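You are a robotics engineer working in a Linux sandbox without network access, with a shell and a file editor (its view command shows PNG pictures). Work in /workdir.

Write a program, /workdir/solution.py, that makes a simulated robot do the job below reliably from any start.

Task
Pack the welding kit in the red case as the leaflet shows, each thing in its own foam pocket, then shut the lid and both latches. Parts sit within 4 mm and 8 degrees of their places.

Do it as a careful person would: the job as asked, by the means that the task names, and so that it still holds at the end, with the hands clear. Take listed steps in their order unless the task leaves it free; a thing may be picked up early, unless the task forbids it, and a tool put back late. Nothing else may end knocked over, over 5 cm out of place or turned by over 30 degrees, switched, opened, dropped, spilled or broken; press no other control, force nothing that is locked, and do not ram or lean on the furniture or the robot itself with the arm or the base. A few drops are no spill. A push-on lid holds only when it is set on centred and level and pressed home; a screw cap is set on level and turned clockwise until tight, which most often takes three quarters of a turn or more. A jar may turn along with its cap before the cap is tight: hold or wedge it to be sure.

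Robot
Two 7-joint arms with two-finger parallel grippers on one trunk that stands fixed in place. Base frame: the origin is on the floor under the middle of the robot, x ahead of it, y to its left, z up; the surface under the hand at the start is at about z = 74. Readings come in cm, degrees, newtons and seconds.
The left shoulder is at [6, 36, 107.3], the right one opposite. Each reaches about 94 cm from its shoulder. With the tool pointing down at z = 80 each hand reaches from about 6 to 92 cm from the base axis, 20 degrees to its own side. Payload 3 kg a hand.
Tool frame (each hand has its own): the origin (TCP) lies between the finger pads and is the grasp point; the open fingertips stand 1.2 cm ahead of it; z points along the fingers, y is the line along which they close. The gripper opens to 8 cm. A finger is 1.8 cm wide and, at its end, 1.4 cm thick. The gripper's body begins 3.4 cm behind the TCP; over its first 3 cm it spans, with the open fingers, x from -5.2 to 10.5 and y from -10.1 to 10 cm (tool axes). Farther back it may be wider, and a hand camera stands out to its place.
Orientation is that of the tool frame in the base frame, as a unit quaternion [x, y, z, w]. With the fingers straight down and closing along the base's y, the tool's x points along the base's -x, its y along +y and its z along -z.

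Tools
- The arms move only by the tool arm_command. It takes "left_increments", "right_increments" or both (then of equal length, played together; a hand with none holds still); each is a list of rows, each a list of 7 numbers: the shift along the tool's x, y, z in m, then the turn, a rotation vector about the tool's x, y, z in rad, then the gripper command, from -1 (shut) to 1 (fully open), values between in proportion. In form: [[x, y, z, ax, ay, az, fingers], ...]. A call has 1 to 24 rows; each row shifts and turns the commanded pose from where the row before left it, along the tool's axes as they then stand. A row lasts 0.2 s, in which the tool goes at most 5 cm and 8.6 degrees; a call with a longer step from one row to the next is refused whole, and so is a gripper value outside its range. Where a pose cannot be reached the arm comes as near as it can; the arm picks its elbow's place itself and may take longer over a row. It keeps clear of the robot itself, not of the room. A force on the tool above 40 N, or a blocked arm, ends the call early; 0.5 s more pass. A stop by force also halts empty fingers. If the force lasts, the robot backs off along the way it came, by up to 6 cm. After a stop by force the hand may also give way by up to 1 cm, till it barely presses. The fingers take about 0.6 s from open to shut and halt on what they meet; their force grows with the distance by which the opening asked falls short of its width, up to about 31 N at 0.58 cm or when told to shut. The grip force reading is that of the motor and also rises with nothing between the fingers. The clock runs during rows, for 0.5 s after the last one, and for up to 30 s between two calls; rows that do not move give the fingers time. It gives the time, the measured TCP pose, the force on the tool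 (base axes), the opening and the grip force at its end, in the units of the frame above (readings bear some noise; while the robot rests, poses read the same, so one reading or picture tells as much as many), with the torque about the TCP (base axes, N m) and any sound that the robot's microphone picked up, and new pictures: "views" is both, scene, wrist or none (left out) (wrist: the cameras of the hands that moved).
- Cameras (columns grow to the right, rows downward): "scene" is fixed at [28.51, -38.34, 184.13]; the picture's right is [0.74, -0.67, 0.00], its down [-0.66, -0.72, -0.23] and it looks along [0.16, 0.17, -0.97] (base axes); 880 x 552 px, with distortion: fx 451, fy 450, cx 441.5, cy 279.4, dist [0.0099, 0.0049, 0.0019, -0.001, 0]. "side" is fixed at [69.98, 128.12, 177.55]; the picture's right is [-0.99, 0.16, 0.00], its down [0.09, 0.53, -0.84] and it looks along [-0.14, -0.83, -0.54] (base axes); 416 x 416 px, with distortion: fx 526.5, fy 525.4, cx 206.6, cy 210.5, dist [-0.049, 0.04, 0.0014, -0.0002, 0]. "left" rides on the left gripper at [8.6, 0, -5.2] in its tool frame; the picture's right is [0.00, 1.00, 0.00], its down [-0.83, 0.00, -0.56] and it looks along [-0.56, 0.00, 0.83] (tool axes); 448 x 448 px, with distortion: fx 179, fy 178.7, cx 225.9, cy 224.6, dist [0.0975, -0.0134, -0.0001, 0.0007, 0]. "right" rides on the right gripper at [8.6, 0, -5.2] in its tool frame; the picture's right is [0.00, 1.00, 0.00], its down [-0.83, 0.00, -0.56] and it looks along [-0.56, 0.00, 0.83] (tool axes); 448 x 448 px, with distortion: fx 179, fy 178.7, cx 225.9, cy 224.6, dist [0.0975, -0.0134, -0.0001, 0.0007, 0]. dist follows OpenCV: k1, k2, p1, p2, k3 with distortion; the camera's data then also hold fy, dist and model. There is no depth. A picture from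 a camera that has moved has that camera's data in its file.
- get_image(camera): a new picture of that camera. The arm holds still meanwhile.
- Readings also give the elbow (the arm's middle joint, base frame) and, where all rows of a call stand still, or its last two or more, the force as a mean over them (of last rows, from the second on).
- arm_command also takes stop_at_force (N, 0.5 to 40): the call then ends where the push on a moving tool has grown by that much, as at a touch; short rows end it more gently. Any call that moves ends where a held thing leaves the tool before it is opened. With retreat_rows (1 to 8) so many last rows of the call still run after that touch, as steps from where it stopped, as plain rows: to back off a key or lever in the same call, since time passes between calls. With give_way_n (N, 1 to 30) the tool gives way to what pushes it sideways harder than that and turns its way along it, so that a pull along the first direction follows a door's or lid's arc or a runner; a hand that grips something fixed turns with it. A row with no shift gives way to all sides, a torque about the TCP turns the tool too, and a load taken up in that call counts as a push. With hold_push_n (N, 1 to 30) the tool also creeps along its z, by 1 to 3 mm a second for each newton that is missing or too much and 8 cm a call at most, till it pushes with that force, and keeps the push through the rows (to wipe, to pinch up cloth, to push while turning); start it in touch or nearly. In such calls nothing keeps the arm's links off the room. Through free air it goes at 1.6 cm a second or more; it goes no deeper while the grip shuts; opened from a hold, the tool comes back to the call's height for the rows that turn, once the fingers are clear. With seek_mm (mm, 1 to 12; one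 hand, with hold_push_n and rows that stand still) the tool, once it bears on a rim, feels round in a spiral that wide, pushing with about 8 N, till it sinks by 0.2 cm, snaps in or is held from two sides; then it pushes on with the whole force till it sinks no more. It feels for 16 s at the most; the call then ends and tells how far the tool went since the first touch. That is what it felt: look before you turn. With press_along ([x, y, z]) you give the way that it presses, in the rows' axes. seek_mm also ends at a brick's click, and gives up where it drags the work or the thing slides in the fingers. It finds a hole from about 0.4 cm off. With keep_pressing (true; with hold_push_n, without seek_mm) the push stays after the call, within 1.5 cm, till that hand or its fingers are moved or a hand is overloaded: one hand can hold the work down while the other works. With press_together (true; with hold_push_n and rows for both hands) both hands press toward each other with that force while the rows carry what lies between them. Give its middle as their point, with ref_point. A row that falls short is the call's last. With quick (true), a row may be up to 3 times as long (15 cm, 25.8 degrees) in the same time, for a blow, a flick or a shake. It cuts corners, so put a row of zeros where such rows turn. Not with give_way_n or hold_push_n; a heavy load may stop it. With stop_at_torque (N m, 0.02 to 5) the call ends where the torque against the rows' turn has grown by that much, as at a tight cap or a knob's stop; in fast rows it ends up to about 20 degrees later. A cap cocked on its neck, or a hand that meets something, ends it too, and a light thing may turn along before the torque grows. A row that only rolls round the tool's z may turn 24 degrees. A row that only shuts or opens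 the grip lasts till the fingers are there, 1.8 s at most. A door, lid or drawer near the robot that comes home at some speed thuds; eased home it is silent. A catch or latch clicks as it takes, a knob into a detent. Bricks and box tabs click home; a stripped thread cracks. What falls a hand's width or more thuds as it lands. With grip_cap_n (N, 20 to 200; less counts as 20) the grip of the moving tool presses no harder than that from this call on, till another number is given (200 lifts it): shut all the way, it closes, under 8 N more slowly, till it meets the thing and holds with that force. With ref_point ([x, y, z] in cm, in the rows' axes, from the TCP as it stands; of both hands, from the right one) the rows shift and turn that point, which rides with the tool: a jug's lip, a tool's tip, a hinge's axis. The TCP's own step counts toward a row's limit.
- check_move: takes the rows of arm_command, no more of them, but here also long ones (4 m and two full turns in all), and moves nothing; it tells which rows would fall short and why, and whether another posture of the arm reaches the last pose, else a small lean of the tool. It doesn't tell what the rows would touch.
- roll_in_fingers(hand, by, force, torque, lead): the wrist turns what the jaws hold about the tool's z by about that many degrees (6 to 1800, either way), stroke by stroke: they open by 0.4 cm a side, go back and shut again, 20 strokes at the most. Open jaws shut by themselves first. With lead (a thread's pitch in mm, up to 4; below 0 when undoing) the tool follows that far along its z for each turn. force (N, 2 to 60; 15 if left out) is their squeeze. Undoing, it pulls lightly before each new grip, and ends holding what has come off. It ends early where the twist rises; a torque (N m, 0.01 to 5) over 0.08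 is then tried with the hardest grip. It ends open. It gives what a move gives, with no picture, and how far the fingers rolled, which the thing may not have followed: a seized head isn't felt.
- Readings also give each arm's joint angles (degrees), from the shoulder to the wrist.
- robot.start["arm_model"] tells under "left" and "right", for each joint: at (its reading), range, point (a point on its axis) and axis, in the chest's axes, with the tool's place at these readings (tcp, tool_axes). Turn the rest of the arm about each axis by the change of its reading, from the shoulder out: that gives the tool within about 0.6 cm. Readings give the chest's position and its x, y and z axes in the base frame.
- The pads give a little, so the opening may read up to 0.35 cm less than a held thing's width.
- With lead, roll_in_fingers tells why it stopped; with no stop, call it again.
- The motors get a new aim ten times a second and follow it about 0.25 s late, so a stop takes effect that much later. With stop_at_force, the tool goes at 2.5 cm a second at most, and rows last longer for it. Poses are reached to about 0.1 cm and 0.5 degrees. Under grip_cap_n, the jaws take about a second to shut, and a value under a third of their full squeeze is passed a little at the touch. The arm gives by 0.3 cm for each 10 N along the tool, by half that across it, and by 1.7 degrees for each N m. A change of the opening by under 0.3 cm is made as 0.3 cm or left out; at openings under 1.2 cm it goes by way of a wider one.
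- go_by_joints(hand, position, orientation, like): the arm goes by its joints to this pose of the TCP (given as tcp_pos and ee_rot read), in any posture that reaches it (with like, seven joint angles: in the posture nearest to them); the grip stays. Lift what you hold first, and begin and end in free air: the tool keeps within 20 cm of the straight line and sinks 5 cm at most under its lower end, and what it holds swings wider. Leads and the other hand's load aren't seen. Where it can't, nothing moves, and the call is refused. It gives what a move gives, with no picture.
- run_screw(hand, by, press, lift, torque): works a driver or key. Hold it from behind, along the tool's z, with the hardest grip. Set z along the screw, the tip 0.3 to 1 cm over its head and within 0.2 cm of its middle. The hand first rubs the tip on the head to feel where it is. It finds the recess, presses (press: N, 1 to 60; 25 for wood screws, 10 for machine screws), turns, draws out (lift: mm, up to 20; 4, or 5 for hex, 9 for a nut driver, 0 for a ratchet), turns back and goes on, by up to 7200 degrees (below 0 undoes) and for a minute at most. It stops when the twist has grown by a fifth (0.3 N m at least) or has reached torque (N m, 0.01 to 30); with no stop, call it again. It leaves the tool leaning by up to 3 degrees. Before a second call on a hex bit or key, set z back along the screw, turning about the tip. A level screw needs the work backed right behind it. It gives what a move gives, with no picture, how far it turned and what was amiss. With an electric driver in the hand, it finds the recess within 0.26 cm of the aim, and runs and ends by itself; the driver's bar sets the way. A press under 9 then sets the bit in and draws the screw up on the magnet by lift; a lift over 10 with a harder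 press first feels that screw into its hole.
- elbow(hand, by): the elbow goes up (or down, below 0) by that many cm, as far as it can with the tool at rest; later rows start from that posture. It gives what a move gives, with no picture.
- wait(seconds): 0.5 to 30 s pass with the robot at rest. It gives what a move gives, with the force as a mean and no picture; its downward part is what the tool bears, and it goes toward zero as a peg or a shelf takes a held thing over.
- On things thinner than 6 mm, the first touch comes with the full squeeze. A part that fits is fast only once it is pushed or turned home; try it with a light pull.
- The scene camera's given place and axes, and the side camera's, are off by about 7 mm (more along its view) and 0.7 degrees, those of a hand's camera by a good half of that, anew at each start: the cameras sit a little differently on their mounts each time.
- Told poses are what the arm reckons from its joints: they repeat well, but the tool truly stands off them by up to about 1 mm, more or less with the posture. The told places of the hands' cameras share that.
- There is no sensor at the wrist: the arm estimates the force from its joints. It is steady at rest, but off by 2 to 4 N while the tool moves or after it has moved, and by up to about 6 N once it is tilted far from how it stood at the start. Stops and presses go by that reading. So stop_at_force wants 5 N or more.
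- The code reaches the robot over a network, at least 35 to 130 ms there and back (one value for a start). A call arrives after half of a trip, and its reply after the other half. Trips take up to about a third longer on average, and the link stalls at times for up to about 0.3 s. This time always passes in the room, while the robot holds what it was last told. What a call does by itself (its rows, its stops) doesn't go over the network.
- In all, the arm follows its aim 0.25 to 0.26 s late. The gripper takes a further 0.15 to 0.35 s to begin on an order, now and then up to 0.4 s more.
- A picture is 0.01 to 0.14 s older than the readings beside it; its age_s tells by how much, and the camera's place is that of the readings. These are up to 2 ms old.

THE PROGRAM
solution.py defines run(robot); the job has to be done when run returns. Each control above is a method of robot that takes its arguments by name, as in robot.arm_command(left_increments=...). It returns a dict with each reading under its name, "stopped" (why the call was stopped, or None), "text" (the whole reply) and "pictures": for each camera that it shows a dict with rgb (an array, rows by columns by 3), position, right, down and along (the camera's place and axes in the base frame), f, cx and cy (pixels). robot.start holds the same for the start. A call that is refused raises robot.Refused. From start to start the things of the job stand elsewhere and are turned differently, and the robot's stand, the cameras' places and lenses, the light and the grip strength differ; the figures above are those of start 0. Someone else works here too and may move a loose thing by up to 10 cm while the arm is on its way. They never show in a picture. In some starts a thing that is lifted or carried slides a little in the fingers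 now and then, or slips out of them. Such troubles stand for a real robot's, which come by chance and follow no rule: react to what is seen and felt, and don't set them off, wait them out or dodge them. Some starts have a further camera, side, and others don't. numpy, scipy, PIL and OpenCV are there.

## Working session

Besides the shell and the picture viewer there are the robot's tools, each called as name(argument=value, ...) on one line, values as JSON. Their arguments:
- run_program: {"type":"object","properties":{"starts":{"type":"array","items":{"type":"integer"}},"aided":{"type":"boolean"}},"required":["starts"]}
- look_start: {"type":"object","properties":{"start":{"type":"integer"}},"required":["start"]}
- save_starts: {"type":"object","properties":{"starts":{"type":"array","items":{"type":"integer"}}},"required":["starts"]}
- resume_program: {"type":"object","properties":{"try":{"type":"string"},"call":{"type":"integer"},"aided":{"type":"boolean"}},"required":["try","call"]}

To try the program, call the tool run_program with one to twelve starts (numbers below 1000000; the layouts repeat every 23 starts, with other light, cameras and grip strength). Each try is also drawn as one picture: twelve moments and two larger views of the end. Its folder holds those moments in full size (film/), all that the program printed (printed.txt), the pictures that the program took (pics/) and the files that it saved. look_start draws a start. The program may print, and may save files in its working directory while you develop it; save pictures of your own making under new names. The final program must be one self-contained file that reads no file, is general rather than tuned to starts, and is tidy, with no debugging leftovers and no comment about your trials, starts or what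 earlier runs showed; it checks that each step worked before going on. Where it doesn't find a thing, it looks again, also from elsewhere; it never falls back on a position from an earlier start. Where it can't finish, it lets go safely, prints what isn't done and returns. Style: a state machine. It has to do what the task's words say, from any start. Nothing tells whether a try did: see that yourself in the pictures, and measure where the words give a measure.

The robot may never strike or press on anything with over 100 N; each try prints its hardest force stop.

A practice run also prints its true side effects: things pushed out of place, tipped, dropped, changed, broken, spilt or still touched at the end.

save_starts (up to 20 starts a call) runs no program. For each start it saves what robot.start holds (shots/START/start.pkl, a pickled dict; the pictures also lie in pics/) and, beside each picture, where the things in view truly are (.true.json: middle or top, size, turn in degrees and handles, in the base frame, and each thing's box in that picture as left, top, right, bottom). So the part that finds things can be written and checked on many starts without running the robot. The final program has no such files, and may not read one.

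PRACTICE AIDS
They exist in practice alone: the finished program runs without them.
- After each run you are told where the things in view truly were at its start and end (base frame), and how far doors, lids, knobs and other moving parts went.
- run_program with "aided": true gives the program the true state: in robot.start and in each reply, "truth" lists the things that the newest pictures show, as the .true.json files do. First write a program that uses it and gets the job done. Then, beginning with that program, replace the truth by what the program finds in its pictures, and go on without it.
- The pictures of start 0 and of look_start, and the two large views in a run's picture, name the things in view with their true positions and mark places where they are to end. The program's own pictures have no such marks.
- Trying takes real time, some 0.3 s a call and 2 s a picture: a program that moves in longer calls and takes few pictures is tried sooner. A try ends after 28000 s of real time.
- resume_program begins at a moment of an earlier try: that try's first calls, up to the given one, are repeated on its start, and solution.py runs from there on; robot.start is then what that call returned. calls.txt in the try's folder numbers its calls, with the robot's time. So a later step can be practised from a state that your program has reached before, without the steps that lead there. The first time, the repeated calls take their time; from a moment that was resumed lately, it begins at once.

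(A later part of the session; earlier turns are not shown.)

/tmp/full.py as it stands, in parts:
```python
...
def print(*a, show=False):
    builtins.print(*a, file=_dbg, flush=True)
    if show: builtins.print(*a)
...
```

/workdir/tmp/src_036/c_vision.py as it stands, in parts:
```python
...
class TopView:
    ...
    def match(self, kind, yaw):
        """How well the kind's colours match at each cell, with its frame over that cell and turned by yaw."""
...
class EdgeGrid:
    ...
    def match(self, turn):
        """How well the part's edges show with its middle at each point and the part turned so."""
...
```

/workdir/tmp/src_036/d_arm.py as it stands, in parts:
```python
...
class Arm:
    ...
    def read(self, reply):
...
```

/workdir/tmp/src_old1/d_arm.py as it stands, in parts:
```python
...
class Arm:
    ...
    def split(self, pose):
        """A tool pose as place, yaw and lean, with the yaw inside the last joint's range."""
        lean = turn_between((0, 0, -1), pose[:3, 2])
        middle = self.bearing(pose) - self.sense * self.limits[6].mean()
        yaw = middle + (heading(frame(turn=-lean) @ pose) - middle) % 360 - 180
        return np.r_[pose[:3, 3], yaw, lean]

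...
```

```bash
cd /workdir; sed -n 288,392p src/f_plan.py; cat src/b_models.py | sed -n 1,276p
```

```text
            found = self.room(np.vstack([ends, halfway]), 1.4).reshape(2, -1).min(0)
            good = (found > np.minimum(self.LEAST, rooms[sources] - 0.01)) & arm.in_range(ends, 3)
            crowding += nearness(nodes, nodes[order[:3]])
            tried = np.vstack([tried, nodes[order[:3]]])
            if good.any():
                nodes, parents = np.vstack([nodes, ends[good]]), parents + list(sources[good])
                rooms, heights = np.r_[rooms, found[good]], np.r_[heights, arm.chain(ends[good])[2][:, 2, 3]]
                crowding = np.r_[crowding, nearness(ends[good], tried)]
        path = [order[0]]
        while path[-1]:
            path.append(parents[path[-1]])
        return list(nodes[path[::-1]])

    def shorten(self, path):
        """Leaves out the stops that can be cut off with hardly less room."""
        rooms, kept = self.room(path), [0]
        while kept[-1] < len(path) - 1:
            a = kept[-1]
            kept.append(next((b for b in range(len(path) - 1, a + 1, -1) if self.clear(
                path[a], path[b], rooms[[a, b]], min(self.WANTED, rooms[a + 1:b].min() - 0.05))), a + 1))
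        return [path[k] for k in kept]


class Planner:
    """Finds routes, viewpoints, grasps and resting places that the arms can take without touching."""

    PLACE_HOVER = 4.3
    RELEASE = 0.4

    def __init__(self, scene, arms):
        self.scene, self.arms = scene, arms
        self.chance = np.random.default_rng(0)
        self.whim = 0.0

    def other(self, arm):
        return self.arms[arm is self.arms[0]]

    def jitter(self, count):
        """Random costs, so that a step that has failed is planned differently."""
        return self.whim * self.chance.random(count)

    def obstacles(self, arm, hold=None, without=None, lid=LID_OPEN):
        """What is in an arm's way while the other one holds the lid, or is parked with the lid at that angle."""
        other = self.other(arm)
        pose = hold.pose(self.scene.case, hold.low) if hold else other.parking
        return self.scene.fixtures(hold.low if hold else lid) + self.scene.things(without) + other.solids(pose)

    def obstacles_now(self, arm):
        return self.scene.fixtures() + self.scene.things() + self.other(arm).solids()

    def route(self, arm, goal):
        """A way that also stays above any small thing that has not been seen yet."""
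        bench, *solids = self.obstacles_now(arm)
        lowest = arm.hand_room(arm.side, np.array([arm.aim, goal]), [bench], arm.opening, arm.load, 5).min()
        solids.append(bench.moved(shift(z=np.clip(lowest - 1.2, 0, 3.5))))
        return Router(arm, solids, self.scene.hazard, self.chance).route(goal)

    def retreat(self, arm):
        """The roomiest pose a little way up or back from where an arm has stopped."""
        back = -unit(arm.pose[:3, 2] * (1, 1, 0))
        poses = [shift(*(back * far + (0, 0, up))) @ arm.pose for far, up in ((0, 3), (2, 2), (3, 0), (0, 1), (0, 0))]
        return poses[arm.room(poses, self.obstacles_now(arm), arm.width, arm.load).argmax()]

    def viewpoint(self, arms, target, far, hold=None, facing=None, oblique=0.0):
        """An arm and a pose from which its camera sees a point from about so far and so oblique."""
        poses, costs = [], []
        for yaw, tilt, up, scale in itertools.product(range(0, 360, 30), (0, 20, -20), (0, 17, 34), (1, 1.35, 1.8)):
            pose = tool((0, 0, 0), yaw) @ spin(y=tilt)
            way = (pose @ spin(y=up - CAMERA_SLANT))[:3, 2]
            poses.append(shift(*(target - way * far * scale - pose[:3, :3] @ CAMERA_AT)) @ pose)
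            costs.append(abs(CAMERA_SLANT - up - tilt - oblique) + 0.6 * abs(tilt) + 0.2 * up + 60 * (scale - 1))
        best = (np.inf, None, None)
        for arm in arms:
            solids = self.obstacles(arm, hold, lid=self.scene.lid)
            totals = (np.array(costs) + 10 * self.jitter(len(costs)) + 0.3 * np.linalg.norm(target - arm.shoulder)
                      + [0.15 * apart(pose, arm.aim if facing is None else facing)[1] for pose in poses])
            for batch in np.array_split(np.argsort(totals), 9):
                rooms = arm.room([poses[k] for k in batch], solids, FULL_OPENING)
                good = [k for k, room in zip(batch, rooms) if room > 1.2 and poses[k][2, 3] > BENCH_HEIGHT + 6
                        and not hidden(solids, carry(poses[k], CAMERA_AT), target[None] + (0, 0, 1), 0, 0.75).any()]
                if good:
                    best = min(best, (totals[good[0]], arm, poses[good[0]]), key=lambda option: option[0])
                    break
        if best[1] is None:
            raise NoWay("no camera gets a view of that place")
        return best[1:]

    def insertions(self, arm, options, pocket, margin=0.1, without=None):
        """For each grasp: the cost of packing with it, and the part's frame in the pocket's as it is let go."""
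        kind = pocket.kind
        solids = self.obstacles(arm, None, without)
        turns = [spin(z=yaw) for yaw in np.arange(0, 360, kind.repeat or 15)]
        seats = np.array([[self.scene.case @ pocket.pose @ turn @ grasp.after for turn in turns] for grasp in options])
        seats, same = np.unique(np.round(seats.reshape(-1, 4, 4), 6) + 0.0, axis=0, return_inverse=True)
        openings = np.zeros(len(seats))
        openings[same.ravel()] = np.repeat([grasp.width + self.RELEASE for grasp in options], len(turns))
        costs, heights = np.full(len(seats), np.inf), np.zeros(len(seats))
        untried = arm.room(shift(z=kind.depth + self.PLACE_HOVER) @ seats, solids, openings) > margin + 0.4
        for height in np.arange(0, kind.depth - margin - 0.1, 0.1):
            if untried.any():
                rooms = arm.room(shift(z=height) @ seats[untried], solids, openings[untried], enough=0.3)
                costs[untried] = np.where(rooms > margin / 2, 4 * height + 5 * (0.3 - rooms), np.inf)
                heights[untried] = height
                untried &= np.isinf(costs)
        costs += self.jitter(len(seats)) + [0.004 * apart(seat, tool(seat[:3, 3]))[1] for seat in seats]

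# ---------------------------------------------------------------------------- the hand

FINGERTIP = 1.2
FULL_OPENING = 8.0
CAMERA_AT = np.array([8.6, 0.0, -5.2])
CAMERA_SLANT = 34.0
PALM = [box(-2.1, 2.1, -10.1, 10.1, -10, -3.4), box(-3.1, 3.1, -5, 5, -10, -6.5), box(-5.2, -2, -1.5, 1.5, -8, -4.1)]
CAMERA_BODY = [box(-1.3, 1.3, -1.6, 1.6, -1.9, 0).moved(frame(CAMERA_AT, (0, -CAMERA_SLANT, 0))),
               rod((8, 0, -7), (2.5, 0, -9.5), 0.6)]
WRIST = [disc(4.7, -27, -10), box(-3.4, 3.4, -9.5, 0, -14.9, -10.3), box(-1.2, 1.2, 0, 10.2, -12.7, -10)]
BODIES = {"right": PALM + CAMERA_BODY + WRIST, "left": PALM + CAMERA_BODY + moved(spin(z=180), WRIST)}
FINGER = [box(-0.9, 0.9, 0, 1.4, -0.6, FINGERTIP), box(-1, 1, 0, 1.8, -2.15, -0.6), box(-1.05, 1.05, 0, 2.7, -3.4, -2.15),
          box(-0.95, 0.95, -0.7, 0, -2.6, 0).moved(frame((0, 1.4, 0.1), (30, 0, 0)))]


def fingers(opening):
    return moved(shift(y=opening / 2), FINGER) + moved(spin(z=180) @ shift(y=opening / 2), FINGER)


# ---------------------------------------------------------------------------- the case and the bench

BENCH_HEIGHT = 74.0
FOAM_HEIGHT = 2.18
FOAM_TOP = BENCH_HEIGHT + FOAM_HEIGHT
RIM = 1.0
HINGE = (12.0, 0.0, RIM)
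LID_OPEN = 105.0
LATCHES = (-11.0, 11.0)


def walls(z0, z1):
    return [box(-11.7, -11.3, -19.2, 19.2, z0, z1), box(11.3, 11.7, -19.2, 19.2, z0, z1),
            box(-11.7, 11.7, -19.2, -18.8, z0, z1), box(-11.7, 11.7, 18.8, 19.2, z0, z1)]


FOAM = box(-11.3, 11.3, -18.8, 18.8, -FOAM_HEIGHT, 0, "foam")
POCKET_FLOOR = box(-11.3, 11.3, -18.8, 18.8, -FOAM_HEIGHT, -1.6)
SUNK_FOAM = box(-11.3, 11.3, -18.8, 18.8, -FOAM_HEIGHT, -0.15)
TRAY = walls(-FOAM_HEIGHT, RIM) + [box(-13.2, -11.7, -5.2, 5.2, -1.2, 0.2)]
LID = walls(RIM, 4.8) + [box(-11.7, 11.7, -19.2, 19.2, 4.4, 4.8)]
KEEPERS = [box(-12.3, -11.7, latch - 1.4, latch + 1.4, 0.1, 0.8) for latch in LATCHES]
FLAP = box(-4.5, 1.1, -1.5, 1.5, -0.9, 0.3)

BENCH = box(-21.6, 47.6, -45.7, 150, -6, -FOAM_HEIGHT)
STAND = [box(26.35, 47.6, -26, 26, 16.05, 18), box(26.35, 47.6, -26, -24.2, -FOAM_HEIGHT, 18),
         box(26.35, 47.6, 24.2, 26, -FOAM_HEIGHT, 18)]
LEAFLET = [box(0, 3, -22.5, 21, 0, 31).moved(shift(26.4, 0, 18.2) @ spin(y=31)), box(35, 47.6, -22.5, 21, 18, 31)]
FURNITURE = STAND + LEAFLET + [box(-60, 50, -56, -45.7, -20, 100), box(47.6, 58, -50, 150, -20, 100),
                     box(14, 47.6, 49, 66, -FOAM_HEIGHT, 5.5), box(13, 47.6, 64, 110, -FOAM_HEIGHT, 9),
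                     box(24, 47.6, 60, 110, 9, 45)]


def lid_frame(angle):
    """How the lid is moved from shut when it stands open by an angle."""
    return frame(HINGE, (0, angle, 0)) @ inverse(frame(HINGE))


def flap_frame(latch, fold):
    """The hinge of a latch's flap on the shut lid, with the flap folded down by an angle."""
    return frame((-12.8, latch, 3.1), (0, -fold, 0))


def polygon_edges(corners, step=0.3):
    """Points along a clockwise polygon: their places, tangents and outward ways."""
    corners = np.c_[corners, np.zeros(len(corners))]
    points, along = [], []
    for a, b in zip(corners, np.roll(corners, -1, 0)):
        length = np.linalg.norm(b - a)
        if length > 0.8:
            points.append(a + spread(0.15, length - 0.15, step)[:, None] * unit(b - a))
            along.append(points[-1] * 0 + unit(b - a))
    return np.vstack(points), np.vstack(along), np.cross((0, 0, 1), np.vstack(along))


def oblong_edges(x0, x1, y0, y1):
    return polygon_edges([(x1, y1), (x1, y0), (x0, y0), (x0, y1)])


def circle_edges(x, y, radius, z=0.0):
    ring = circle(max(12, int(radius * 20)))
    return ring * radius + (x, y, z), np.cross((0, 0, 1), ring), ring


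def carry_edges(pose, edges):
    points, along, out, contrast = edges
    return carry(pose, points), along @ pose[:3, :3].T, out @ pose[:3, :3].T, contrast


def joined(edge_sets):
    return tuple(np.vstack(column) for column in zip(*edge_sets))


def painted(edges, colour):
    """Edges, with the contrast of the colour that lies inside them."""
    return (*edges, np.tile(CONTRASTS[colour], (len(edges[0]), 1)))


# ---------------------------------------------------------------------------- the kit

# How the colour just outside a thing differs from its own. The fourth figure takes a step of either sign.
CONTRASTS = {"dark": (0.33, 0.33, 0.33, 0), "hole": (0.33, 0.33, 0.33, 0), "white": (-0.33, -0.33, -0.33, 0),
             "pale": (-0.33, -0.33, -0.33, 0), "metal": (0, 0, 0, 1), "blue": (0.6, 0.3, -0.9, 0), "yellow": (-0.3, -0.3, 0.6, 0),
             "orange": (-0.7, 0.25, 0.45, 0), "green": (0.45, -0.9, 0.45, 0), "wood": (-0.7, 0, 0.7, 0)}
HUES = {"blue": (-136, 30), "yellow": (50, 14), "orange": (26, 13), "green": (143, 30), "wood": (36, 14)}


@dataclass
class Grip:
    """Where the fingertips take a part, and how wide it is there. At yaw 0 they close along its y.

    They may also close askew on a bar, which turns it into line, lean sideways on a round one,
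    and take a thin one off their middle.
    """
    at: tuple
    width: float
    yaws: tuple = tuple(range(0, 360, 5))
    skews: tuple = ()
    leans: tuple = ()
    offsets: tuple = ()


SKEWS = (-58, -48, -35, -20, 20, 35, 48, 58)
LEANS = (-10, -5, 5, 10)


@dataclass(eq=False)
class Kind:
    """A sort of part, with its pockets (x, y, yaw). It looks the same after a turn by repeat.

    Pressed on at one of its tops, it can be drawn along the bench toward one of the headings in pulls.
    After a fall it is tilted by at most topple, or else looks just as if it were; on its side, by lying.
    It is then held by one of its cores, and may be let go with a tilt of up to sway.
    """
    name: str
    solids: list
    grips: list
    pockets: list
    depth: float = 1.6
    repeat: float = 0.0
    outlines: list = None
    focus: float = 1.3
    tops: tuple = ()
    pulls: tuple = ()
    topple: float = 180.0
    lying: float = 90.0
    cores: list = None
    sway: float = 20.0
    faint: tuple = ()

    def __post_init__(self):
        self.shell = cloud(self.solids, 0.6)
        self.skin = Skin(self.shell[self.shell[:, 2] > 0.3], 2.0)
        self.height = self.shell[:, 2].max()
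        self.middle, self.half = (self.shell.max(0) + self.shell.min(0)) / 2, np.ptp(self.shell, axis=0) / 2
        self.size = np.linalg.norm(self.half)
        self.colours = {solid.colour for solid in self.solids} - {""}
        self.colours -= {"hole", "metal"} if self.colours & {"dark", "green"} else set()
        self.radius = np.hypot(*self.shell[:, :2].T).max()
        self.outlines = self.outlines or [circle_edges(x, y, self.radius + 0.06) for x, y, _ in self.pockets]
        self.cores = self.cores or self.solids[:1]
        side, top = np.sin(np.radians(self.lying)), np.cos(np.radians(self.lying))
        self.ups = np.array([(0, 0, 1), (side, 0, top), (-side, 0, top), (0, 1, 0), (0, -1, 0), (0, 0, -1)])

    def laid(self, pose, up):
        """The frame turned about the part's middle until its direction up is up, and lowered onto the bench."""
        pose = turned(pose @ shift(*self.middle), turn_between(pose[:3, :3] @ up, (0, 0, 1))) @ shift(*-self.middle)
        return shift(z=BENCH_HEIGHT - carry(pose, self.shell)[:, 2].min()) @ pose

    def settled(self, pose):
        """The nearest frame in which the part rests on the bench."""
        ups = self.ups if self.repeat else carry(spin(z=bearing(pose[2])), self.ups)
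        return self.laid(pose, ups[(ups @ pose[2, :3]).argmax()])

    def edges(self, eye, tumbled=False):
        """The edges that show from eye; for a part that has tumbled, the faint ones too."""
        found = []
        for solid in self.solids + list(self.faint) * tumbled:
            if solid.colour:
                edges = painted(solid.outline(eye, np.clip(self.radius / 8, 0.12, 0.5)), solid.colour)
                alike = [other for other in self.solids if other is not solid and other.colour == solid.colour]
                lost = hidden(alike, eye, edges[0], -0.01, np.inf) | hidden(self.solids, eye, edges[0], -0.03)
                found.append([column[~lost] for column in edges])
        return joined(found)


def mark(radius, z, colour, x=0.0, y=0.0):
    return disc(radius, z, z + 0.01, colour, x, y)


def cup(size, radius, height, bore, y):
    return Kind(f"{size} cup die", [disc(radius, 0, height, "dark"), mark(bore, height, "hole")],
                [Grip((0, 0, 1.9), 2 * radius)], [(-3.23, y, 0)])


def nose(size, radius, shoulder, height, tip, y):
    return Kind(f"{size} nose die",
                [disc(radius, 0, shoulder, "dark"), disc(tip, shoulder, height, "dark"), mark(0.41, height, "hole")],
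                [Grip((0, 0, shoulder + 0.3), 2 * tip)], [(-8.63, y, 0)],
                cores=[disc(radius, 0, shoulder), disc(tip, 0, height)],
                faint=(mark(radius - 0.05, shoulder, "metal"), mark(tip - 0.05, height, "metal")))


WELDER = Kind(
    "welder",
    [box(-5.31, -0.6, -4.73, 5.01, 0.1, 4.15, "green"), rod((-0.6, 2.35, 2.15), (11.1, 2.35, 2.15), 1.69, "green"),
     box(-5.67, -4.5, -5.24, -0.06, 3.9, 4.2, "green"), box(-6.7, -4.5, -5.24, 0, 0, 3.7),
     box(-7.45, -5.31, 0.2, 4.7, 0.4, 3.8), box(-14.55, -7.45, 0.69, 4.19, 1.25, 2.97, "metal"),
     mark(0.36, 2.97, "hole", -12.95, 2.4), mark(0.36, 2.97, "hole", -10.36, 2.4),
     box(0.7, 13.2, -5, -1.6, 0, 2.8), box(11.1, 14.6, -2, 3.2, 1, 2.7), disc(1.35, 4.15, 5.9, "", -2.7, -0.15)],
    [Grip((-3.68, -1.3, 2.85), 6.16, (90, 270))], [(5.6, 3.48, -90)], 1.6, 360,
    [polygon_edges([(9.9, 18.22), (9.9, 11.07), (10.41, 11.07), (10.41, 8.95), (10.81, 8.95), (10.81, 3.9),
                    (9.92, 3.9), (9.92, -7.86), (8.86, -7.86), (8.86, -11.26), (3.51, -11.26), (3.51, -9.76),
                    (0.46, -9.76), (0.46, 2.91), (3.81, 2.91), (3.81, -7.78), (6.05, -7.78), (6.05, 3.9),
                    (0.19, 3.9), (0.19, 10.33), (5.56, 10.33), (5.56, 11.07), (6.07, 11.07), (6.07, 18.22)])], 3.3,
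    topple=15, cores=[box(-6.76, -0.6, -2.2, -0.4, 0, 4.15)], sway=0)
CUPS = [cup("small", 1.58, 3.1, 1.1, 15.845), cup("medium", 1.88, 3.2, 1.35, 10.54),
        cup("large", 2.28, 3.42, 1.69, 4.433)]
NOSES = [nose("small", 1.58, 1.88, 3.48, 0.91, 15.84), nose("medium", 1.88, 2.0, 3.6, 1.18, 10.535),
         nose("large", 2.28, 2.05, 3.78, 1.53, 4.433)]
DIES = CUPS + NOSES
COUPLER = Kind("coupler", [disc(1.44, 0, 3.38), mark(1.44, 3.39, "white"), mark(0.98, 3.4, "hole")],
               [Grip((0, 0, 1.9), 2.88)], [(2.98, 16.055, 0), (2.98, 12.25, 0)], focus=3.3, topple=90,
               faint=(disc(1.44, 0, 3.38, "pale"),))
BOLT = Kind("bolt", [disc(0.33, 0, 2.5, "metal"), disc(0.65, 2.5, 3.3, "metal"), mark(0.33, 3.3, "hole")],
            [Grip((0, 0, 2.3), 1.3, offsets=(-0.6, 0.6))], [(2.185, y, 0) for y in (-12.785, -14.988, -17.19)],
            outlines=[circle_edges(2.185, y, 0.39) for y in (-12.785, -14.988, -17.19)], focus=3.3,
            lying=82, cores=[disc(0.65, 2.5, 3.3), disc(0.33, 0, 3.3), disc(0.33, 0.5, 2)], sway=0,
            faint=(disc(0.33, 0, 2.5, "pale"), disc(0.65, 2.5, 3.3, "pale")))
TAPE = Kind(
    "tape measure",
    [box(-2.45, 2.45, -2.45, 0.25, 0, 2.6, "yellow"), disc(2.2, 0, 2.6, "yellow", 0.25, 0.25),
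     disc(1.3, 0, 2.6, "yellow", -1.15, 1.15), box(-2.45, 0.25, 0, 1.15, 0, 2.6, "yellow"),
     box(-1.15, 0.25, 0, 2.45, 0, 2.6, "yellow"), mark(1.46, 2.6, "dark")],
    [Grip((0, -0.4, 1.7), 4.9, (90, 270), (-15, 15)), Grip((-0.4, 0, 1.7), 4.9, (0, 180), (-15, 15))],
    [(7.595, -14.99, -90)], 1.2, 360,
    [oblong_edges(5.01, 10.18, -17.58, -12.4)], tops=((0, 0, 2.6),), pulls=tuple(range(0, 360, 30)),
    cores=[box(-2.45, 2.45, -2.45, 2.45, 0, 2.6)])
MARKER = Kind(
    "marker", [box(-0.75, 0.75, -5, 1.8, 1.02, 1.06, "white"), box(-0.31, 0.31, -5, 1.8, 1.06, 1.5, "white"),
               box(-0.7, 0.7, -5, 1.8, 0, 1.02), rod((0, 1.8, 0.75), (0, 5, 0.75), 0.77, "dark")],
    [Grip((0, y, 0.45), 1.5, (90, 270), SKEWS, LEANS) for y in (0, -1.5, 1.5, -2.8, 2.8, -4, 4)],
    [(-5.625, -0.965, -90)], 0.7, 360,
    [oblong_edges(-10.71, -0.54, -1.85, -0.08)],
    tops=tuple((0, y, 1.5) for y in (0, -2, 2.5, -4, 4)), pulls=(90, 270, 70, 110, 250, 290), topple=45,
    cores=[box(-0.75, 0.75, y - 1, y + 1, 0.4, 1.1) for y in (0, -2, 2.8, -4, 4)], sway=7)
FOOT = Kind("stand foot", [box(-4, 4, -1, 1, 0, 2.2, "blue"), mark(0.4, 2.2, "white")],
            [Grip((x, 0, z), 2.0, (0, 180), SKEWS) for x in (0, -1.5, 1.5, -2.8, 2.8) for z in (1.15, 1.6)],
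            [(-2.02, -8.27, 90), (-8.82, -8.27, 90)], 1.0, 180,
            [oblong_edges(-3.085, -0.96, -12.335, -4.21), oblong_edges(-9.88, -7.755, -12.335, -4.21)],
            tops=tuple((x, 0, 2.2) for x in (0, -2.5, 2.5)), pulls=(0, 180, -15, 15, 165, 195),
            cores=[box(x - 1, x + 1, -1, 1, 0, 2.2) for x in (0, -1.5, 1.5, -3, 3)], sway=7)
KEY = Kind(
    "key", [box(-0.76, 0.76, -3.35, 3.35, 0.17, 1.41, "orange"), box(-0.61, 0.61, -3.35, 3.35, 0, 1.58, "orange"),
            box(-0.61, 0.61, -3.55, 3.55, 0.17, 1.41, "orange"), rod((0.8, 0, 0.8), (11.1, 0, 0.8), 0.31, "dark")],
    [Grip((0, y, 0.6), 1.6, (90, 270), SKEWS) for y in (-1.7, 1.7, -2.6, 2.6)]
    + [Grip((x, 0, 0.25), 0.6, (0, 180), SKEWS) for x in (2.6, 4.5)], [(-5.425, -16.275, 90)], 0.73, 360,
    [polygon_edges([(-1.74, -15.39), (-1.74, -17.16), (-9.09, -17.16), (-9.09, -15.39), (-5.88, -15.39),
                    (-5.88, -4.87), (-4.99, -4.87), (-4.99, -15.39)])],
    tops=tuple((0, y, 1.6) for y in (0, -2.5, 2.5)), pulls=(0, 45, 90, 270, 315), topple=45,
    cores=[box(-0.78, 0.78, y - 1, y + 1, 0.17, 1.41) for y in (-1.7, 1.7, -2.5, 2.5)]
    + [box(x - 1, x + 1, -0.3, 0.3, 0.7, 0.9) for x in (2.6, 4.5)], sway=7)
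KIT = [WELDER, *DIES, COUPLER, BOLT, TAPE, MARKER, FOOT, KEY]  # In the order of the leaflet.
BLOCK = Kind("wooden block", [box(-4.6, 4.6, -1.35, 1.35, 0, 1.8, "wood")], [], [], repeat=180)


@dataclass(eq=False)
class Pocket:
    """A pocket in the foam: the frame of its part in the case's, and the edges of its mouth."""
    kind: Kind
    pose: np.ndarray
    edges: tuple


POCKETS = [Pocket(kind, frame((x, y, -kind.depth), (0, 0, yaw)), painted(outline, "dark"))
           for kind in KIT for (x, y, yaw), outline in zip(kind.pockets, kind.outlines)]
```

```bash
cd /workdir; ls runs/036_start150/ runs/036_start150/pics | head -30; sed -n 305,330p runs/036_start150/debug.txt | cut -c1-200; sed -n 215,246p runs/036_start150/debug.txt | cut -c1-200; cat dev/debug.py
```

```text
runs/036_start150/:
calls.txt
debug.txt
film
film.png
log.pkl
pics
printed.txt
solution.py

runs/036_start150/pics:
000_left.json
000_left.png
000_right.json
000_right.png
000_scene.json
000_scene.png
000_side.json
000_side.png
005_right.json
005_right.png
008_right.json
008_right.png
010_right.json
010_right.png
013_right.json
013_right.png
015_right.json
015_right.png
018_right.json
   #135 inspect 0.97 n42 d[ 0.05 -0.04 -0.  ] r[-0.  0. -0.] z74.00 t0
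[1436s cpu134 call735] PICK stand foot [ -6. -26.] right yaw-0 slant0 skew0 open3.2 lid105.0 direct 
   #136 hover 0.96 n106 d[-0.    0.02 -0.05] r[ 0.   0.  -0.1] z73.95 t0
   #136 last 0.96 n64 d[ 0.02  0.02 -0.  ] r[0.  0.  0.1] z73.94 t0
   #137 load 0.95 n44 d[0.02 0.02 0.05] r[-0.   0.   0.1]
[1448s cpu134 call742] INSERT 
   #138 load 0.95 n44 d[0. 0. 0.] r[-0.  0. -0.]
   #138 case 1.00 n147 d[-0.02 -0.01 -0.02] r[0.  0.  0.2] z76.21 t0
   down d[0.05 0.   0.57] r[ 0.  -0.  -0.2] F[ 0.  -1.7 -0.6] w1.96 q[ 30.  13.   0. 160.   1.   7. -60.] (False, 0.5)
[1471s cpu134 call756] CHECK 
[1471s cpu134 call756] PRESS 
      call761 arm_command [] stopped in row 5 (right hand): the force on the tool changed by as much as was asked; the commanded pose now lies on the row's line, as far along as the tool got
   proud 0.05
[1484s cpu134 call762] CHOOSE 
[1484s cpu135 call762] INSPECT key [ 22. -36.] right yaw-105 slant8 skew0 open2.8 lid105.0 direct 
   #139 inspect 0.76 n56 d[-0.03 -0.03  0.  ] r[-0.  -0.   0.4] z74.00 t0
[1494s cpu135 call767] PICK key [ 22. -36.] right yaw-105 slant8 skew0 open2.8 lid105.0 direct 
   #140 hover 0.83 n151 d[ 0.01 -0.    0.  ] r[-0.  -0.  -0.1] z74.00 t0
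   #140 last 0.86 n95 d[ 0. -0. -0.] r[-0. -0.  0.] z74.00 t0
   #141 load 0.80 n64 d[ 0.02 -0.    0.06] r[ 0.1  0.  -0.6]
[1514s cpu136 call776] INSERT 
   #142 load 0.64 n64 d[-0.  0.  0.] r[ 0. -0.  0.]
   #142 load 0.70 n64 d[0.   0.02 0.07] r[-0.1 -7.6  0.9]
   #142 case 1.00 n82 d[-0.06 -0.04 -0.01] r[-0. -0.  0.] z76.20 t0
   down d[ 0.05 -0.02  0.19] r[-0.   0.3  0.2] F[-0.1 -0.9 -0.9] w1.56 q[ 22.  18.  -9. 159. -17.  -4.  30.] (False, 0.2)
[1547s cpu136 call795] CHECK 
   #111 case 0.99 n255 d[0.01 0.04 0.05] r[ 0.  -0.1  0.3] z76.21 t0
   down d[ 0.11 -0.02  0.36] r[ 0.  -0.1  0.2] F[-0.3 -1.4 -0.2] w1.42 q[ 42.  21.  -9. 150. -27.   3.  60.] (False, 0.3)
[1080s cpu105 call546] CHECK 
[1080s cpu105 call546] PRESS 
      call551 arm_command [] stopped in row 5 (right hand): the force on the tool changed by as much as was asked; the commanded pose now lies on the row's line, as far along as the tool got
   proud 0.05
[1093s cpu105 call552] CHOOSE 
[1093s cpu106 call552] INSPECT stand foot [ 8.  28.7] left yaw-63 slant0 skew0 open3.2 lid105.0 direct 
   #112 inspect 0.98 n54 d[ 0.01 -0.   -0.  ] r[-0.  -0.  -0.1] z73.99 t0
[1105s cpu106 call558] PICK stand foot [ 8.  28.7] left yaw-63 slant0 skew0 open3.2 lid105.0 direct 
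   #113 hover 0.97 n118 d[ 0.   -0.01 -0.03] r[ 0.  0. -0.] z73.96 t0
   #113 last 0.97 n64 d[ 0.01 -0.03 -0.  ] r[ 0.  0. -0.] z73.96 t0
   #114 load 0.96 n52 d[ 0.02 -0.02  0.  ] r[-0.   0.   0.1]
[1119s cpu107 call566] INSERT 
   #115 load 0.96 n52 d[ 0.01  0.   -0.  ] r[-0.  0. -0.]
   #115 case 1.00 n171 d[ 0.02 -0.07 -0.03] r[-0.   0.1 -0.4] z76.18 t0
   down d[ 0.06 -0.01 -0.02] r[0.1 0.1 0.1] F[-1.7  1.   1.7] w1.96 q[ 54.  47.   1.  94.  -1.  39. -34.] (False, 0.0)
[1150s cpu107 call582] CHECK 
[1150s cpu107 call582] PRESS 
      call587 arm_command [] stopped in row 7 (left hand): the force on the tool changed by as much as was asked; the commanded pose now lies on the row's line, as far along as the tool got
   proud 0.07
[1164s cpu107 call588] CHOOSE 
[1164s cpu108 call588] INSPECT stand foot [16.6 36.5] left yaw84 slant0 skew0 open3.2 lid105.0 direct 
   #116 inspect 0.97 n48 d[ 0.01  0.02 -0.  ] r[-0.   0.  -0.5] z74.03 t0
[1175s cpu109 call594] PICK stand foot [16.6 36.5] left yaw83 slant0 skew0 open3.2 lid105.0 direct 
   #117 hover 0.96 n112 d[ 0.01  0.01 -0.02] r[-0.  -0.   0.2] z74.00 t0
   #117 last 0.96 n64 d[ 0.01  0.03 -0.  ] r[-0.  0. -0.] z74.00 t0
   #118 load 0.94 n44 d[ 0.01 -0.    0.  ] r[-0.   0.   0.1]
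      call601 arm_command [] stopped in row 6 (left hand): the held thing left the tool; the commanded pose is now the measured one
PICK: the stand foot has slipped out of the fingers
[1187s cpu109 call601] RECOVER 
   #119 case 1.00 n189 d[ 0.01  0.05 -0.  ] r[ 0.  -0.   0.5] z76.18 t0


# ---- development only: notes and logs
import pickle, time, os
np.set_printoptions(suppress=True, precision=2, linewidth=170)
LOG = dict(log=[], notes=[])
import builtins
_dbg = open('debug.txt', 'w')
def print(*a, show=False):
    builtins.print(*a, file=_dbg, flush=True)
    if show: builtins.print(*a)
_look = Arm.look
def _logged_look(self):
    v = _look(self); r = self.reply
    pic = {k: x for k, x in r['pictures'][self.side].items()}
    LOG['log'].append(dict(side=self.side, pic=pic, tool=self.pose, width=self.width, truth=r.get('truth'), time=r['time'], load=self.load and (self.load.kind.name, self.load.pose.copy())))
    return v
Arm.look = _logged_look
def _delta(a, b):
    return f"d{(a[:3,3]-b[:3,3])} r{Rotation.from_matrix(a[:3,:3]@b[:3,:3].T).as_rotvec(degrees=True).round(1)}"
def snapshot(job, **more):
    s = job.scene; h = job.hold
    LOG.setdefault('snaps', []).append(dict(case=s.case.copy(), bench=s.bench.copy(), lid=s.lid, folds=dict(s.folds), n=len(LOG['log']), call=CALLS[0],
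        loose=[(p.kind.name, p.pose.copy(), p.staged) for p in s.loose], packed={POCKETS.index(k): v.copy() for k, v in s.packed.items()},
        hold=h and (h.arm.side, h.latch, h.tilts, h.low), arms=[(a.pose.copy(), a.angles.copy(), a.width) for a in job.arms], **more))
def note(job, what, *a):
    t = max(arm.reply['time'] for arm in job.arms); n = len(LOG['log']) - 1
    if isinstance(what, State):
        extra = ''
        if what in (State.INSPECT, State.PICK, State.PULL):
            p = job.plan; g = p.part.pose @ p.grasp.before
            extra = f"{p.part.kind.name} {carry(inverse(job.scene.bench),p.part.pose[:3,3])[:2].round(1)} {p.arm.side} yaw{np.degrees(np.arctan2(-g[0,1]-g[1,0],g[1,1]-g[0,0])):.0f} slant{slant(g):.0f} skew{apart(p.grasp.before,p.grasp.after)[1]:.0f} open{p.opening:.1f} lid{job.scene.lid} {'direct' if p.direct else ''} {'' if p.pull is None else p.pull}"
        if what is State.CHOOSE and job.scene and len(job.scene.loose) != getattr(job, '_n', 0) - 1:
            extra = ' '.join(f"{p.kind.name.replace(' ','')[:9]}{tuple(carry(inverse(job.scene.bench),p.pose[:3,3])[:2].round().astype(int).tolist())+((round(heading(p.pose)),) if p.kind.repeat else ())}".replace(' ','') for p in job.scene.loose)
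        if what is State.CHOOSE: job._n = len(job.scene.loose)
        if what in (State.CHOOSE, State.SEARCH, State.RECOVER, State.TRACE) and job.scene: snapshot(job, state=what.name, lost=job.lost and (job.lost.kind.name, job.lost.pose))
        print(f"[{t:.0f}s cpu{time.process_time():.0f} call{CALLS[0]}] {what.name} {extra}")
    elif a and isinstance(a[0], Fit):
        f = a[0]; ref = a[1]
        if what == 'load': text = _delta(inverse(a[3]) @ f.pose, inverse(a[3]) @ ref)
        else: text = _delta(f.pose, ref)
        print(f"   #{n} {what} {f.agreement:.2f} n{f.count} {text}" + (f" z{f.pose[2,3]:.2f} t{np.degrees(np.arccos(np.clip(f.pose[2,2],-1,1))):.0f}" if what != 'load' else ''))
        LOG['notes'].append((n, what, f.pose, a[2].name if len(a) > 2 else None, job.scene and job.scene.case.copy()))
    elif a and isinstance(a[0], Arm):
        print(f"   {what} {_delta(a[0].pose, a[1])} F{a[0].force} w{a[0].width} q{a[0].angles.round()} {a[2:]}")
    else:
        print('  ', what, *a)
_follow = Scene.follow_case
def _logged_follow(self, view, solids=()):
    before = self.case; found = _follow(self, view, solids); note(JOB[0], "case", found or Fit(before), before); return found
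Scene.follow_case = _logged_follow
JOB = []
CALLS = [0]
class Counting:
    def __init__(s, r): s.r = r
    def __getattr__(s, k):
        f = getattr(s.r, k)
        if k in ('start', 'Refused'): return f
        def call(**kw):
            CALLS[0] += 1; out = f(**kw)
            heard = [l for l in out['text'].split('\n') if 'heard' in l]
            if heard or out.get('stopped'): print(f"      call{CALLS[0]} {k}", heard, out.get('stopped'))
            return out
        return call
def script(job): job.run()
def run(robot):
    job = Job(Counting(robot)); JOB[:] = [job]
    try: script(job)
    finally:
        LOG.update(case=job.scene and job.scene.bench, mounts={a.side: a.mount for a in job.arms}, cameras={a.side: a.camera for a in job.arms})
        print('mounts', [(a.mount[:3,3], turn_of(a.mount)) for a in job.arms])
        pickle.dump(LOG, open('log.pkl', 'wb'))
```

```bash
cd /workdir; for f in runs/03[2-6]_*/debug.txt; do echo -n "$(basename $(dirname $f)): "; awk '/PICK stand foot/{on=1; s=$0} /PICK key|PICK (tape|marker|bolt)/{on=0} on && /   down/{sub(/ r\[.*F/," F"); sub(/ w.*\] /," "); printf "%s |", $0}' $f | cut -c1-330; echo; done
```

```text
032_start0:    down d[0.   0.   1.55] F[-0.3 -0.9  2.8] (True, 0.0) |   down d[0.   0.02 0.58] F[ 0.4 -1.7  1.9] (True, 0.0) |   down d[-0.02  0.06  0.54] F[-0.3 -0.4  4.2] (True, 0.0) |   down d[0.   0.06 0.57] F[0.1 0.1 1.9] (True, 0.0) |   down d[0.04 0.01 0.61] F[-0.2 -0.4  4.2] (True, 0.0) |   down d[-0.01  0.03  0.49] False, 0.3) |   

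032_start14:    down d[ 0.08 -0.03  0.97] F[ 0.   2.2 -0.5] (True, 0.0) |   down d[-0.04  0.03  0.17] F[1.5 1.8 0.8] (True, 0.0) |   down d[ 0.05 -0.05  0.97] F[0.4 1.1 0.6] (True, 0.4) |   down d[-0.    0.03  0.4 ] False, 0.4) |

032_start15:    down d[-0.01 -0.16  0.34] F[-1.2 -1.3  1.1] (True, 0.0) |   down d[-0.01  0.    1.  ] F[-1.9 -0.5 -1.8] (True, 0.5) |   down d[ 0.02 -0.07  0.99] F[-0.9  0.3 -2.4] (True, 0.5) |   down d[0.05 0.02 1.  ] F[1.1 0.  0.1] (True, 0.5) |   down d[0.14 0.12 1.01] F[-0.2  1.2 -0.2] (True, 0.5) |   down d[-0.1   0.09  1.01] F[ 1.8 -0.

032_start8:    down d[ 0.01 -0.02  0.95] F[-1.1  0.2  1.2] (True, 0.0) |   down d[-0.04 -0.    0.91] F[-1.8 -1.3  1.3] (True, 0.0) |   down d[0.14 0.03 0.94] F[-1.3 -0.7  1.6] (True, 0.0) |   down d[0.05 0.1  0.92] F[-1.3  0.4 -1.4] (True, 0.0) |   down d[-0.05  0.1   0.92] F[-2.5 -0.3 -1.1] (True, 0.0) |   down d[-0.15 -0.09  0.96] F[-3.5 

034_start116:    down d[ 0.03 -0.01 -0.08] False, 0.0) |   down d[-0.02  0.01  0.63] False, 0.5) |   down d[-0.02 -0.    0.61] False, 0.5) |

034_start117:    down d[-0.02 -0.02 -0.14] False, 0.0) |   down d[ 0.01 -0.02  0.56] False, 0.5) |

034_start118:    down d[0.06 0.05 0.05] F[-0.4  0.5 -3.7] (True, 0.0) |   down d[ 0.02 -0.04  0.  ] False, 0.0) |   down d[ 0.07 -0.02  0.02] False, 0.0) |   down d[ 0.03 -0.01 -0.01] False, 0.0) |   down d[ 0.03 -0.05  0.02] F[-0.5  2.2  0.7] (True, 0.0) |   down d[0.03 0.03 0.05] False, 0.0) |   down d[ 0.01 -0.02  0.02] False, 0.0) |   dow

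034_start119:    down d[ 0.02 -0.01 -0.01] False, 0.0) |   down d[ 0.04 -0.02  0.59] False, 0.5) |

034_start120:    down d[0.07 0.01 0.02] False, 0.0) |   down d[ 0.02  0.07 -0.01] F[-0.9  0.9 -1.1] (True, 0.0) |   down d[ 0.01 -0.01  0.  ] F[-0.3  1.2 -0.6] (True, 0.0) |   down d[-0.    0.03 -0.  ] F[-1.3  2.1 -0.9] (True, 0.0) |   down d[-0.02  0.02  0.02] F[-1.5  1.8 -1. ] (True, 0.0) |   down d[0.01 0.05 0.01] F[-1.4  1.1 -1.5] (True, 

034_start123:    down d[0.02 0.04 1.44] F[-0.9 -0.7  0.9] (True, 0.0) |   down d[0.02 0.03 0.92] F[-0.8  1.2  0.9] (True, 0.0) |   down d[-0.01  0.02  0.93] F[-0.2  0.   0.5] (True, 0.0) |   down d[ 0.13 -0.03  0.95] F[-1.6  0.   0.4] (True, 0.0) |   down d[0.   0.11 0.93] F[-1.5 -0.1  1. ] (True, 0.0) |   down d[-0.08  0.06  0.92] F[-2.  0. 

034_start124: 
034_start125:    down d[ 0.04 -0.02 -0.02] F[ 0.5 -0.8  0.8] (True, 0.0) |   down d[-0.08  0.02  0.61] False, 0.5) |

034_start131:    down d[-0.01 -0.    0.07] F[ 2.   0.9 -1.5] (True, 0.0) |   down d[-0.04 -0.02 -0.01] False, 0.0) |   down d[ 0.06 -0.03 -0.01] F[-1.1  1.6  2.2] (True, 0.0) |   down d[-0.02 -0.04 -0.03] False, 0.0) |   down d[ 0.03  0.02 -0.01] False, 0.0) |   down d[-0.    0.02 -0.01] F[-0.9  0.1  1.6] (True, 0.0) |   down d[-0.    0.03 -0

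034_start133:    down d[ 0.01 -0.08  0.01] False, 0.0) |   down d[ 0.09 -0.05  0.41] False, 0.4) |

034_start135:    down d[ 0.04 -0.02  0.05] F[-0.6  0.4 -1.7] (True, 0.0) |   down d[0.03 0.02 0.02] F[ 0.2 -0.1  1.5] (True, 0.0) |   down d[0.03 0.07 0.  ] False, 0.0) |   down d[ 0.08 -0.02 -0.08] False, 0.0) |   down d[-0.01 -0.05  0.02] False, 0.0) |   down d[-0.02 -0.01  0.05] False, 0.0) |   down d[-0.04 -0.01  0.04] False, 0.0) |   dow

034_start136:    down d[-0.   -0.07  0.06] F[-0.1 -2.3  0. ] (True, 0.0) |   down d[ 0.   -0.07  0.33] False, 0.4) |

035_start20: 
036_start124:    down d[ 0.05 -0.01 -0.09] False, 0.0) |   down d[ 0.03 -0.02  0.56] False, 0.5) |

036_start138:    down d[ 0.04 -0.01  0.03] F[ 0.6 -0.3 -1.7] (True, 0.0) |   down d[-0.01 -0.03 -0.  ] False, 0.0) |   down d[-0.   -0.08 -0.01] False, 0.0) |   down d[-0.    0.02  0.01] False, 0.0) |   down d[-0.04  0.03  0.04] F[-0.5  0.8  0.9] (True, 0.0) |   down d[-0.02 -0.   -0.01] False, 0.0) |   down d[ 0.02 -0.01 -0.  ] False, 0.0) |

036_start144:    down d[-0.02 -0.02 -0.09] False, 0.0) |   down d[-0.04 -0.04  0.9 ] F[-0.6 -2.1  0. ] (True, 0.5) |   down d[0.02 0.02 0.95] F[-0.1 -2.3  1.8] (True, 0.5) |   down d[0.11 0.   1.  ] F[-1.  -0.8  1.6] (True, 0.5) |   down d[0.03 0.05 0.95] F[-0.3 -2.4  1.8] (True, 0.5) |   down d[-0.04  0.09  0.88] False, 0.5) |   down d[-0.09

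036_start145:    down d[ 0.11 -0.03 -0.06] False, 0.0) |   down d[ 0.03 -0.    0.54] False, 0.5) |

036_start149:    down d[ 0.01 -0.02  0.02] F[ 1.   0.8 -3.5] (True, 0.0) |   down d[-0.03  0.01  0.02] F[-0.6  0.  -0.2] (True, 0.0) |   down d[ 0.05  0.01 -0.09] False, 0.0) |   down d[-0.01 -0.02 -0.01] False, 0.0) |   down d[0.06 0.04 0.01] F[0.7 1.9 2.2] (True, 0.0) |   down d[ 0.07  0.01 -0.02] False, 0.0) |   down d[-0.   -0.09 -0.01] F

036_start150:    down d[ 0.06 -0.01 -0.02] False, 0.0) |   down d[ 0.02 -0.06  0.8 ] F[ 0.8  1.  -2.1] (True, 0.3) |   down d[-0.02  0.04  0.64] F[-0.4 -0.2 -0.2] (True, 0.3) |   down d[0.12 0.03 1.12] F[-0.5  0.8 -0.1] (True, 0.3) |   down d[0.04 0.06 0.62] F[-0.3  1.5 -1.3] (True, 0.3) |   down d[-0.12  0.17  1.1 ] F[ 0.5  1.6 -2.2] (True, 

036_start151:    down d[-0.   -0.02  0.  ] F[-0.3  1.8  0.9] (True, 0.0) |   down d[-0.   -0.01 -0.01] F[-1.7  0.5  0.8] (True, 0.0) |   down d[ 0.09 -0.03 -0.03] False, 0.0) |   down d[-0.01  0.02 -0.  ] F[-2.4  0.   0.8] (True, 0.0) |   down d[ 0.06  0.06 -0.01] False, 0.0) |   down d[-0.08 -0.03  0.06] False, 0.0) |   down d[ 0.06 -0.02 -0

036_start152:    down d[ 0.   -0.04 -0.09] False, 0.0) |   down d[ 0.01 -0.03  0.61] False, 0.5) |

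036_start153:    down d[0.01 0.   0.  ] False, 0.0) |   down d[-0.   -0.04  0.  ] False, 0.0) |   down d[ 0.01 -0.01  0.01] False, 0.0) |   down d[ 0.   -0.02 -0.04] False, 0.0) |   down d[-0.06  0.03  0.06] F[0.2 0.9 0.7] (True, 0.0) |   down d[ 0.05 -0.02  0.01] F[0.1 0.6 1. ] (True, 0.0) |   down d[ 0.01  0.04 -0.03] False, 0.0) |   down d

036_start155:    down d[0.08 0.01 0.03] False, 0.0) |   down d[ 0.02  0.02 -0.02] False, 0.0) |   down d[0.05 0.01 0.04] F[0.2 0.  0.6] (True, 0.0) |   down d[-0.01 -0.04  0.55] F[-0.8 -1.6  0.3] (True, 0.0) |   down d[ 0.02 -0.01  0.05] False, 0.0) |   down d[-0.05 -0.03  0.04] F[0.9 0.2 0.6] (True, 0.0) |   down d[-0.01 -0.01 -0.01] False, 

036_start157:    down d[ 0.02 -0.02  0.04] False, 0.0) |   down d[-0.05  0.04  0.6 ] F[ 1.7 -1.6  1. ] (True, 0.0) |   down d[ 0.02 -0.03  0.02] False, 0.0) |   down d[0.05 0.05 0.49] F[ 2.9 -2.4  2. ] (True, 0.0) |   down d[ 0.12  0.06 -0.  ] False, 0.0) |   down d[ 0.03  0.05 -0.02] F[ 2.5 -1.3  2.3] (True, 0.0) |   down d[-0.01 -0.02  0.02

036_start158:    down d[0.02 0.   0.04] F[ 1.  -0.3 -1. ] (True, 0.0) |   down d[-0.02 -0.01  0.04] F[1.  0.8 2.3] (True, 0.0) |   down d[ 0.04  0.03 -0.05] False, 0.0) |   down d[ 0.03 -0.02 -0.02] F[-0.5  0.3  1.4] (True, 0.0) |   down d[-0.   -0.06 -0.02] False, 0.0) |   down d[ 0.01 -0.04  0.  ] False, 0.0) |   down d[-0.06 -0.    0.  ] F
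```

```bash
cd /workdir; cat > tmp/t107.py <<'E'
import glob,re,sys
for f in sorted(glob.glob('/workdir/runs/03[3-9]_*/debug.txt')):
    L=open(f).read().split('\n')
    idx=[i for i,l in enumerate(L) if 'PICK stand foot' in l and 'direct' in l]
    if len(idx)<2: continue
    print(f.split('/')[-2])
    for i in idx[1:]:
        out=[]
        for l in L[i+1:]:
            if ' PICK ' in l: break
            m=re.match(r'\s+down d\[(.*?)\] r\[(.*?)\] F.*q\[(.*?)\] (.*)',l)
            if m: out.append(' '.join(m.group(1).split())+('!' if 'True' in m.group(4) else '')); low=m.group(4)[-5:-1]; q=m.group(3)
            if 'proud' in l: out.append(l.strip())
        print('   ',' '.join(L[i].split('] ')[-1].split()[:3]),'low',low,' '.join(q.split()),'|',' | '.join(out[:9]))
E
python tmp/t107.py
```

```text
034_start116
    right yaw-90 slant0 low  0.0 7. 25. 0. 138. 0. 17. 97. | 0.03 -0.01 -0.08 | proud 0.05
    right yaw-46 slant0 low  0.5 10. 18. 1. 150. -2. 13. -77. | -0.02 0.01 0.63 | -0.02 -0. 0.61 | proud 0.04
034_start117
    right yaw-63 slant0 low  0.5 10. 18. 1. 150. -2. 13. -77. | 
    right yaw15 slant0 low  0.5 12. 18. -1. 150. 0. 13. 102. | 0.01 -0.02 0.56 | proud 0.04
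034_start118
    left yaw17 slant0 low  0.4 50. 45. 2. 96. -2. 39. -37. | 0.03 -0.01 0.41 | proud 0.08
034_start119
    left yaw86 slant0 low  0.5 50. 45. 2. 96. -2. 39. -37. | 0.04 -0.02 0.59 | proud -0.02
034_start120
    left yaw18 slant0 low  0.5 50. 45. 2. 96. -2. 39. -37. | 
    left yaw21 slant0 low  0.5 58. 38. 1. 110. -1. 32. -30. | 0. -0.02 0.59 | proud 0.05
034_start123
    left yaw27 slant0 low  0.5 58. 38. 1. 110. -1. 32. -30. | 
034_start125
    left yaw-14 slant0 low  0.5 50. 45. 2. 96. -2. 39. -37. | -0.08 0.02 0.61 | proud 0.07
034_start131
    left yaw-83 slant0 low  0.5 56. 47. 2. 92. -2. 41. -31. | -0.02 0.01 0.89! | -0.06 -0.03 0.54 | proud 0.03
034_start133
    left yaw18 slant0 low  0.4 61. 66. 2. 57. -2. 58. -28. | 0.09 -0.05 0.41 | proud 0.02
034_start135
    right yaw66 slant22 low  0.6 -16. 6. -5. 165. 52. 27. 18. | 0.02 -0.05 0.63 | proud 0.07
034_start136
    left yaw-89 slant0 low  0.4 50. 45. 2. 96. -2. 39. -37. | 0. -0.07 0.33 | proud 0.06
036_start124
    left yaw-0 slant0 low  0.4 50. 45. 2. 96. -2. 39. -37. | 
    left yaw6 slant0 low  0.5 63. 39. 2. 108. -2. 33. -24. | 0.03 -0.02 0.56 | proud 0.11
036_start138
    left yaw-30 slant0 low  0.5 62. 50. 2. 86. -2. 44. -25. | 0.02 -0.01 0.54 | proud 0.08
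036_start144
    left yaw0 slant0 low  0.5 50. 45. 2. 96. -4. 40. -35. | -0.04 -0.04 0.9! | 0.02 0.02 0.95! | 0.11 0. 1.! | 0.03 0.05 0.95! | -0.04 0.09 0.88 | -0.09 0.04 0.86 | -0.09 -0.03 0.66 | 0.03 -0.06 0.67 | 0.2 0. 1.04!
036_start145
    left yaw-45 slant0 low  0.5 58. 38. 2. 110. -2. 33. -29. | 0.03 -0. 0.54 | proud 0.06
036_start149
    right yaw95 slant0 low  0.0 8. 25. -1. 138. 1. 18. 96. | -0.07 0.03 -0.03! | proud 0.04
036_start150
    left yaw83 slant0 low  0.0 8. 25. -1. 138. 1. 18. 96. | 
    left yaw73 slant0 low  0.3 56. 37. 3. 110. -3. 32. -29. | 0.02 -0.06 0.8! | -0.02 0.04 0.64! | 0.12 0.03 1.12! | 0.04 0.06 0.62! | -0.12 0.17 1.1! | -0.07 -0.09 0.59! | -0.01 -0.01 0.64! | 0.01 -0.14 0.61! | 0.25 0.02 1.06!
    right yaw-0 slant0 low  0.5 30. 13. 0. 160. 1. 7. -60. | 0.05 0. 0.57 | proud 0.05
036_start151
    right yaw49 slant0 low  0.4 -2. 10. -1. 168. 1. 2. 87. | -0.01 0.03 0.92! | 0.02 -0.03 0.36 | proud 0.04
036_start152
    left yaw90 slant0 low  0.5 58. 38. 2. 110. -2. 32. -29. | 0.01 -0.03 0.61 | proud 0.09
036_start153
    left yaw37 slant8 low  0.3 52. 49. 1. 88. -4. 46. -34. | 0.04 -0.04 0.61 | 0. -0.04 0.24 | proud 0.11
036_start155
    left yaw75 slant0 low  0.2 56. 38. 3. 110. -4. 32. -28. | 0.05 -0.13 0.69 | 0.04 -0.03 0.7! | 0.06 -0.02 0.72! | 0.08 0.11 0.68! | -0.03 0.09 0.64! | -0.09 -0.03 1.13! | -0.04 -0.06 1.04! | -0.05 -0.12 0.61! | 0.18 0.07 1.05!
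036_start157
    left yaw0 slant0 low  0.4 56. 45. 2. 96. -2. 39. -31. | 0.01 0.01 1.! | 0.05 -0.02 0.98! | 0.02 0.02 0.95! | 0.06 0.09 0.99! | -0. 0.08 0.97! | -0.1 -0.02 0.4 | proud -0.03
036_start158
    right yaw66 slant22 low  0.4 -21. 7. -0. 165. 52. 26. 18. | 0.05 -0.05 0.42 | proud 0.02
```

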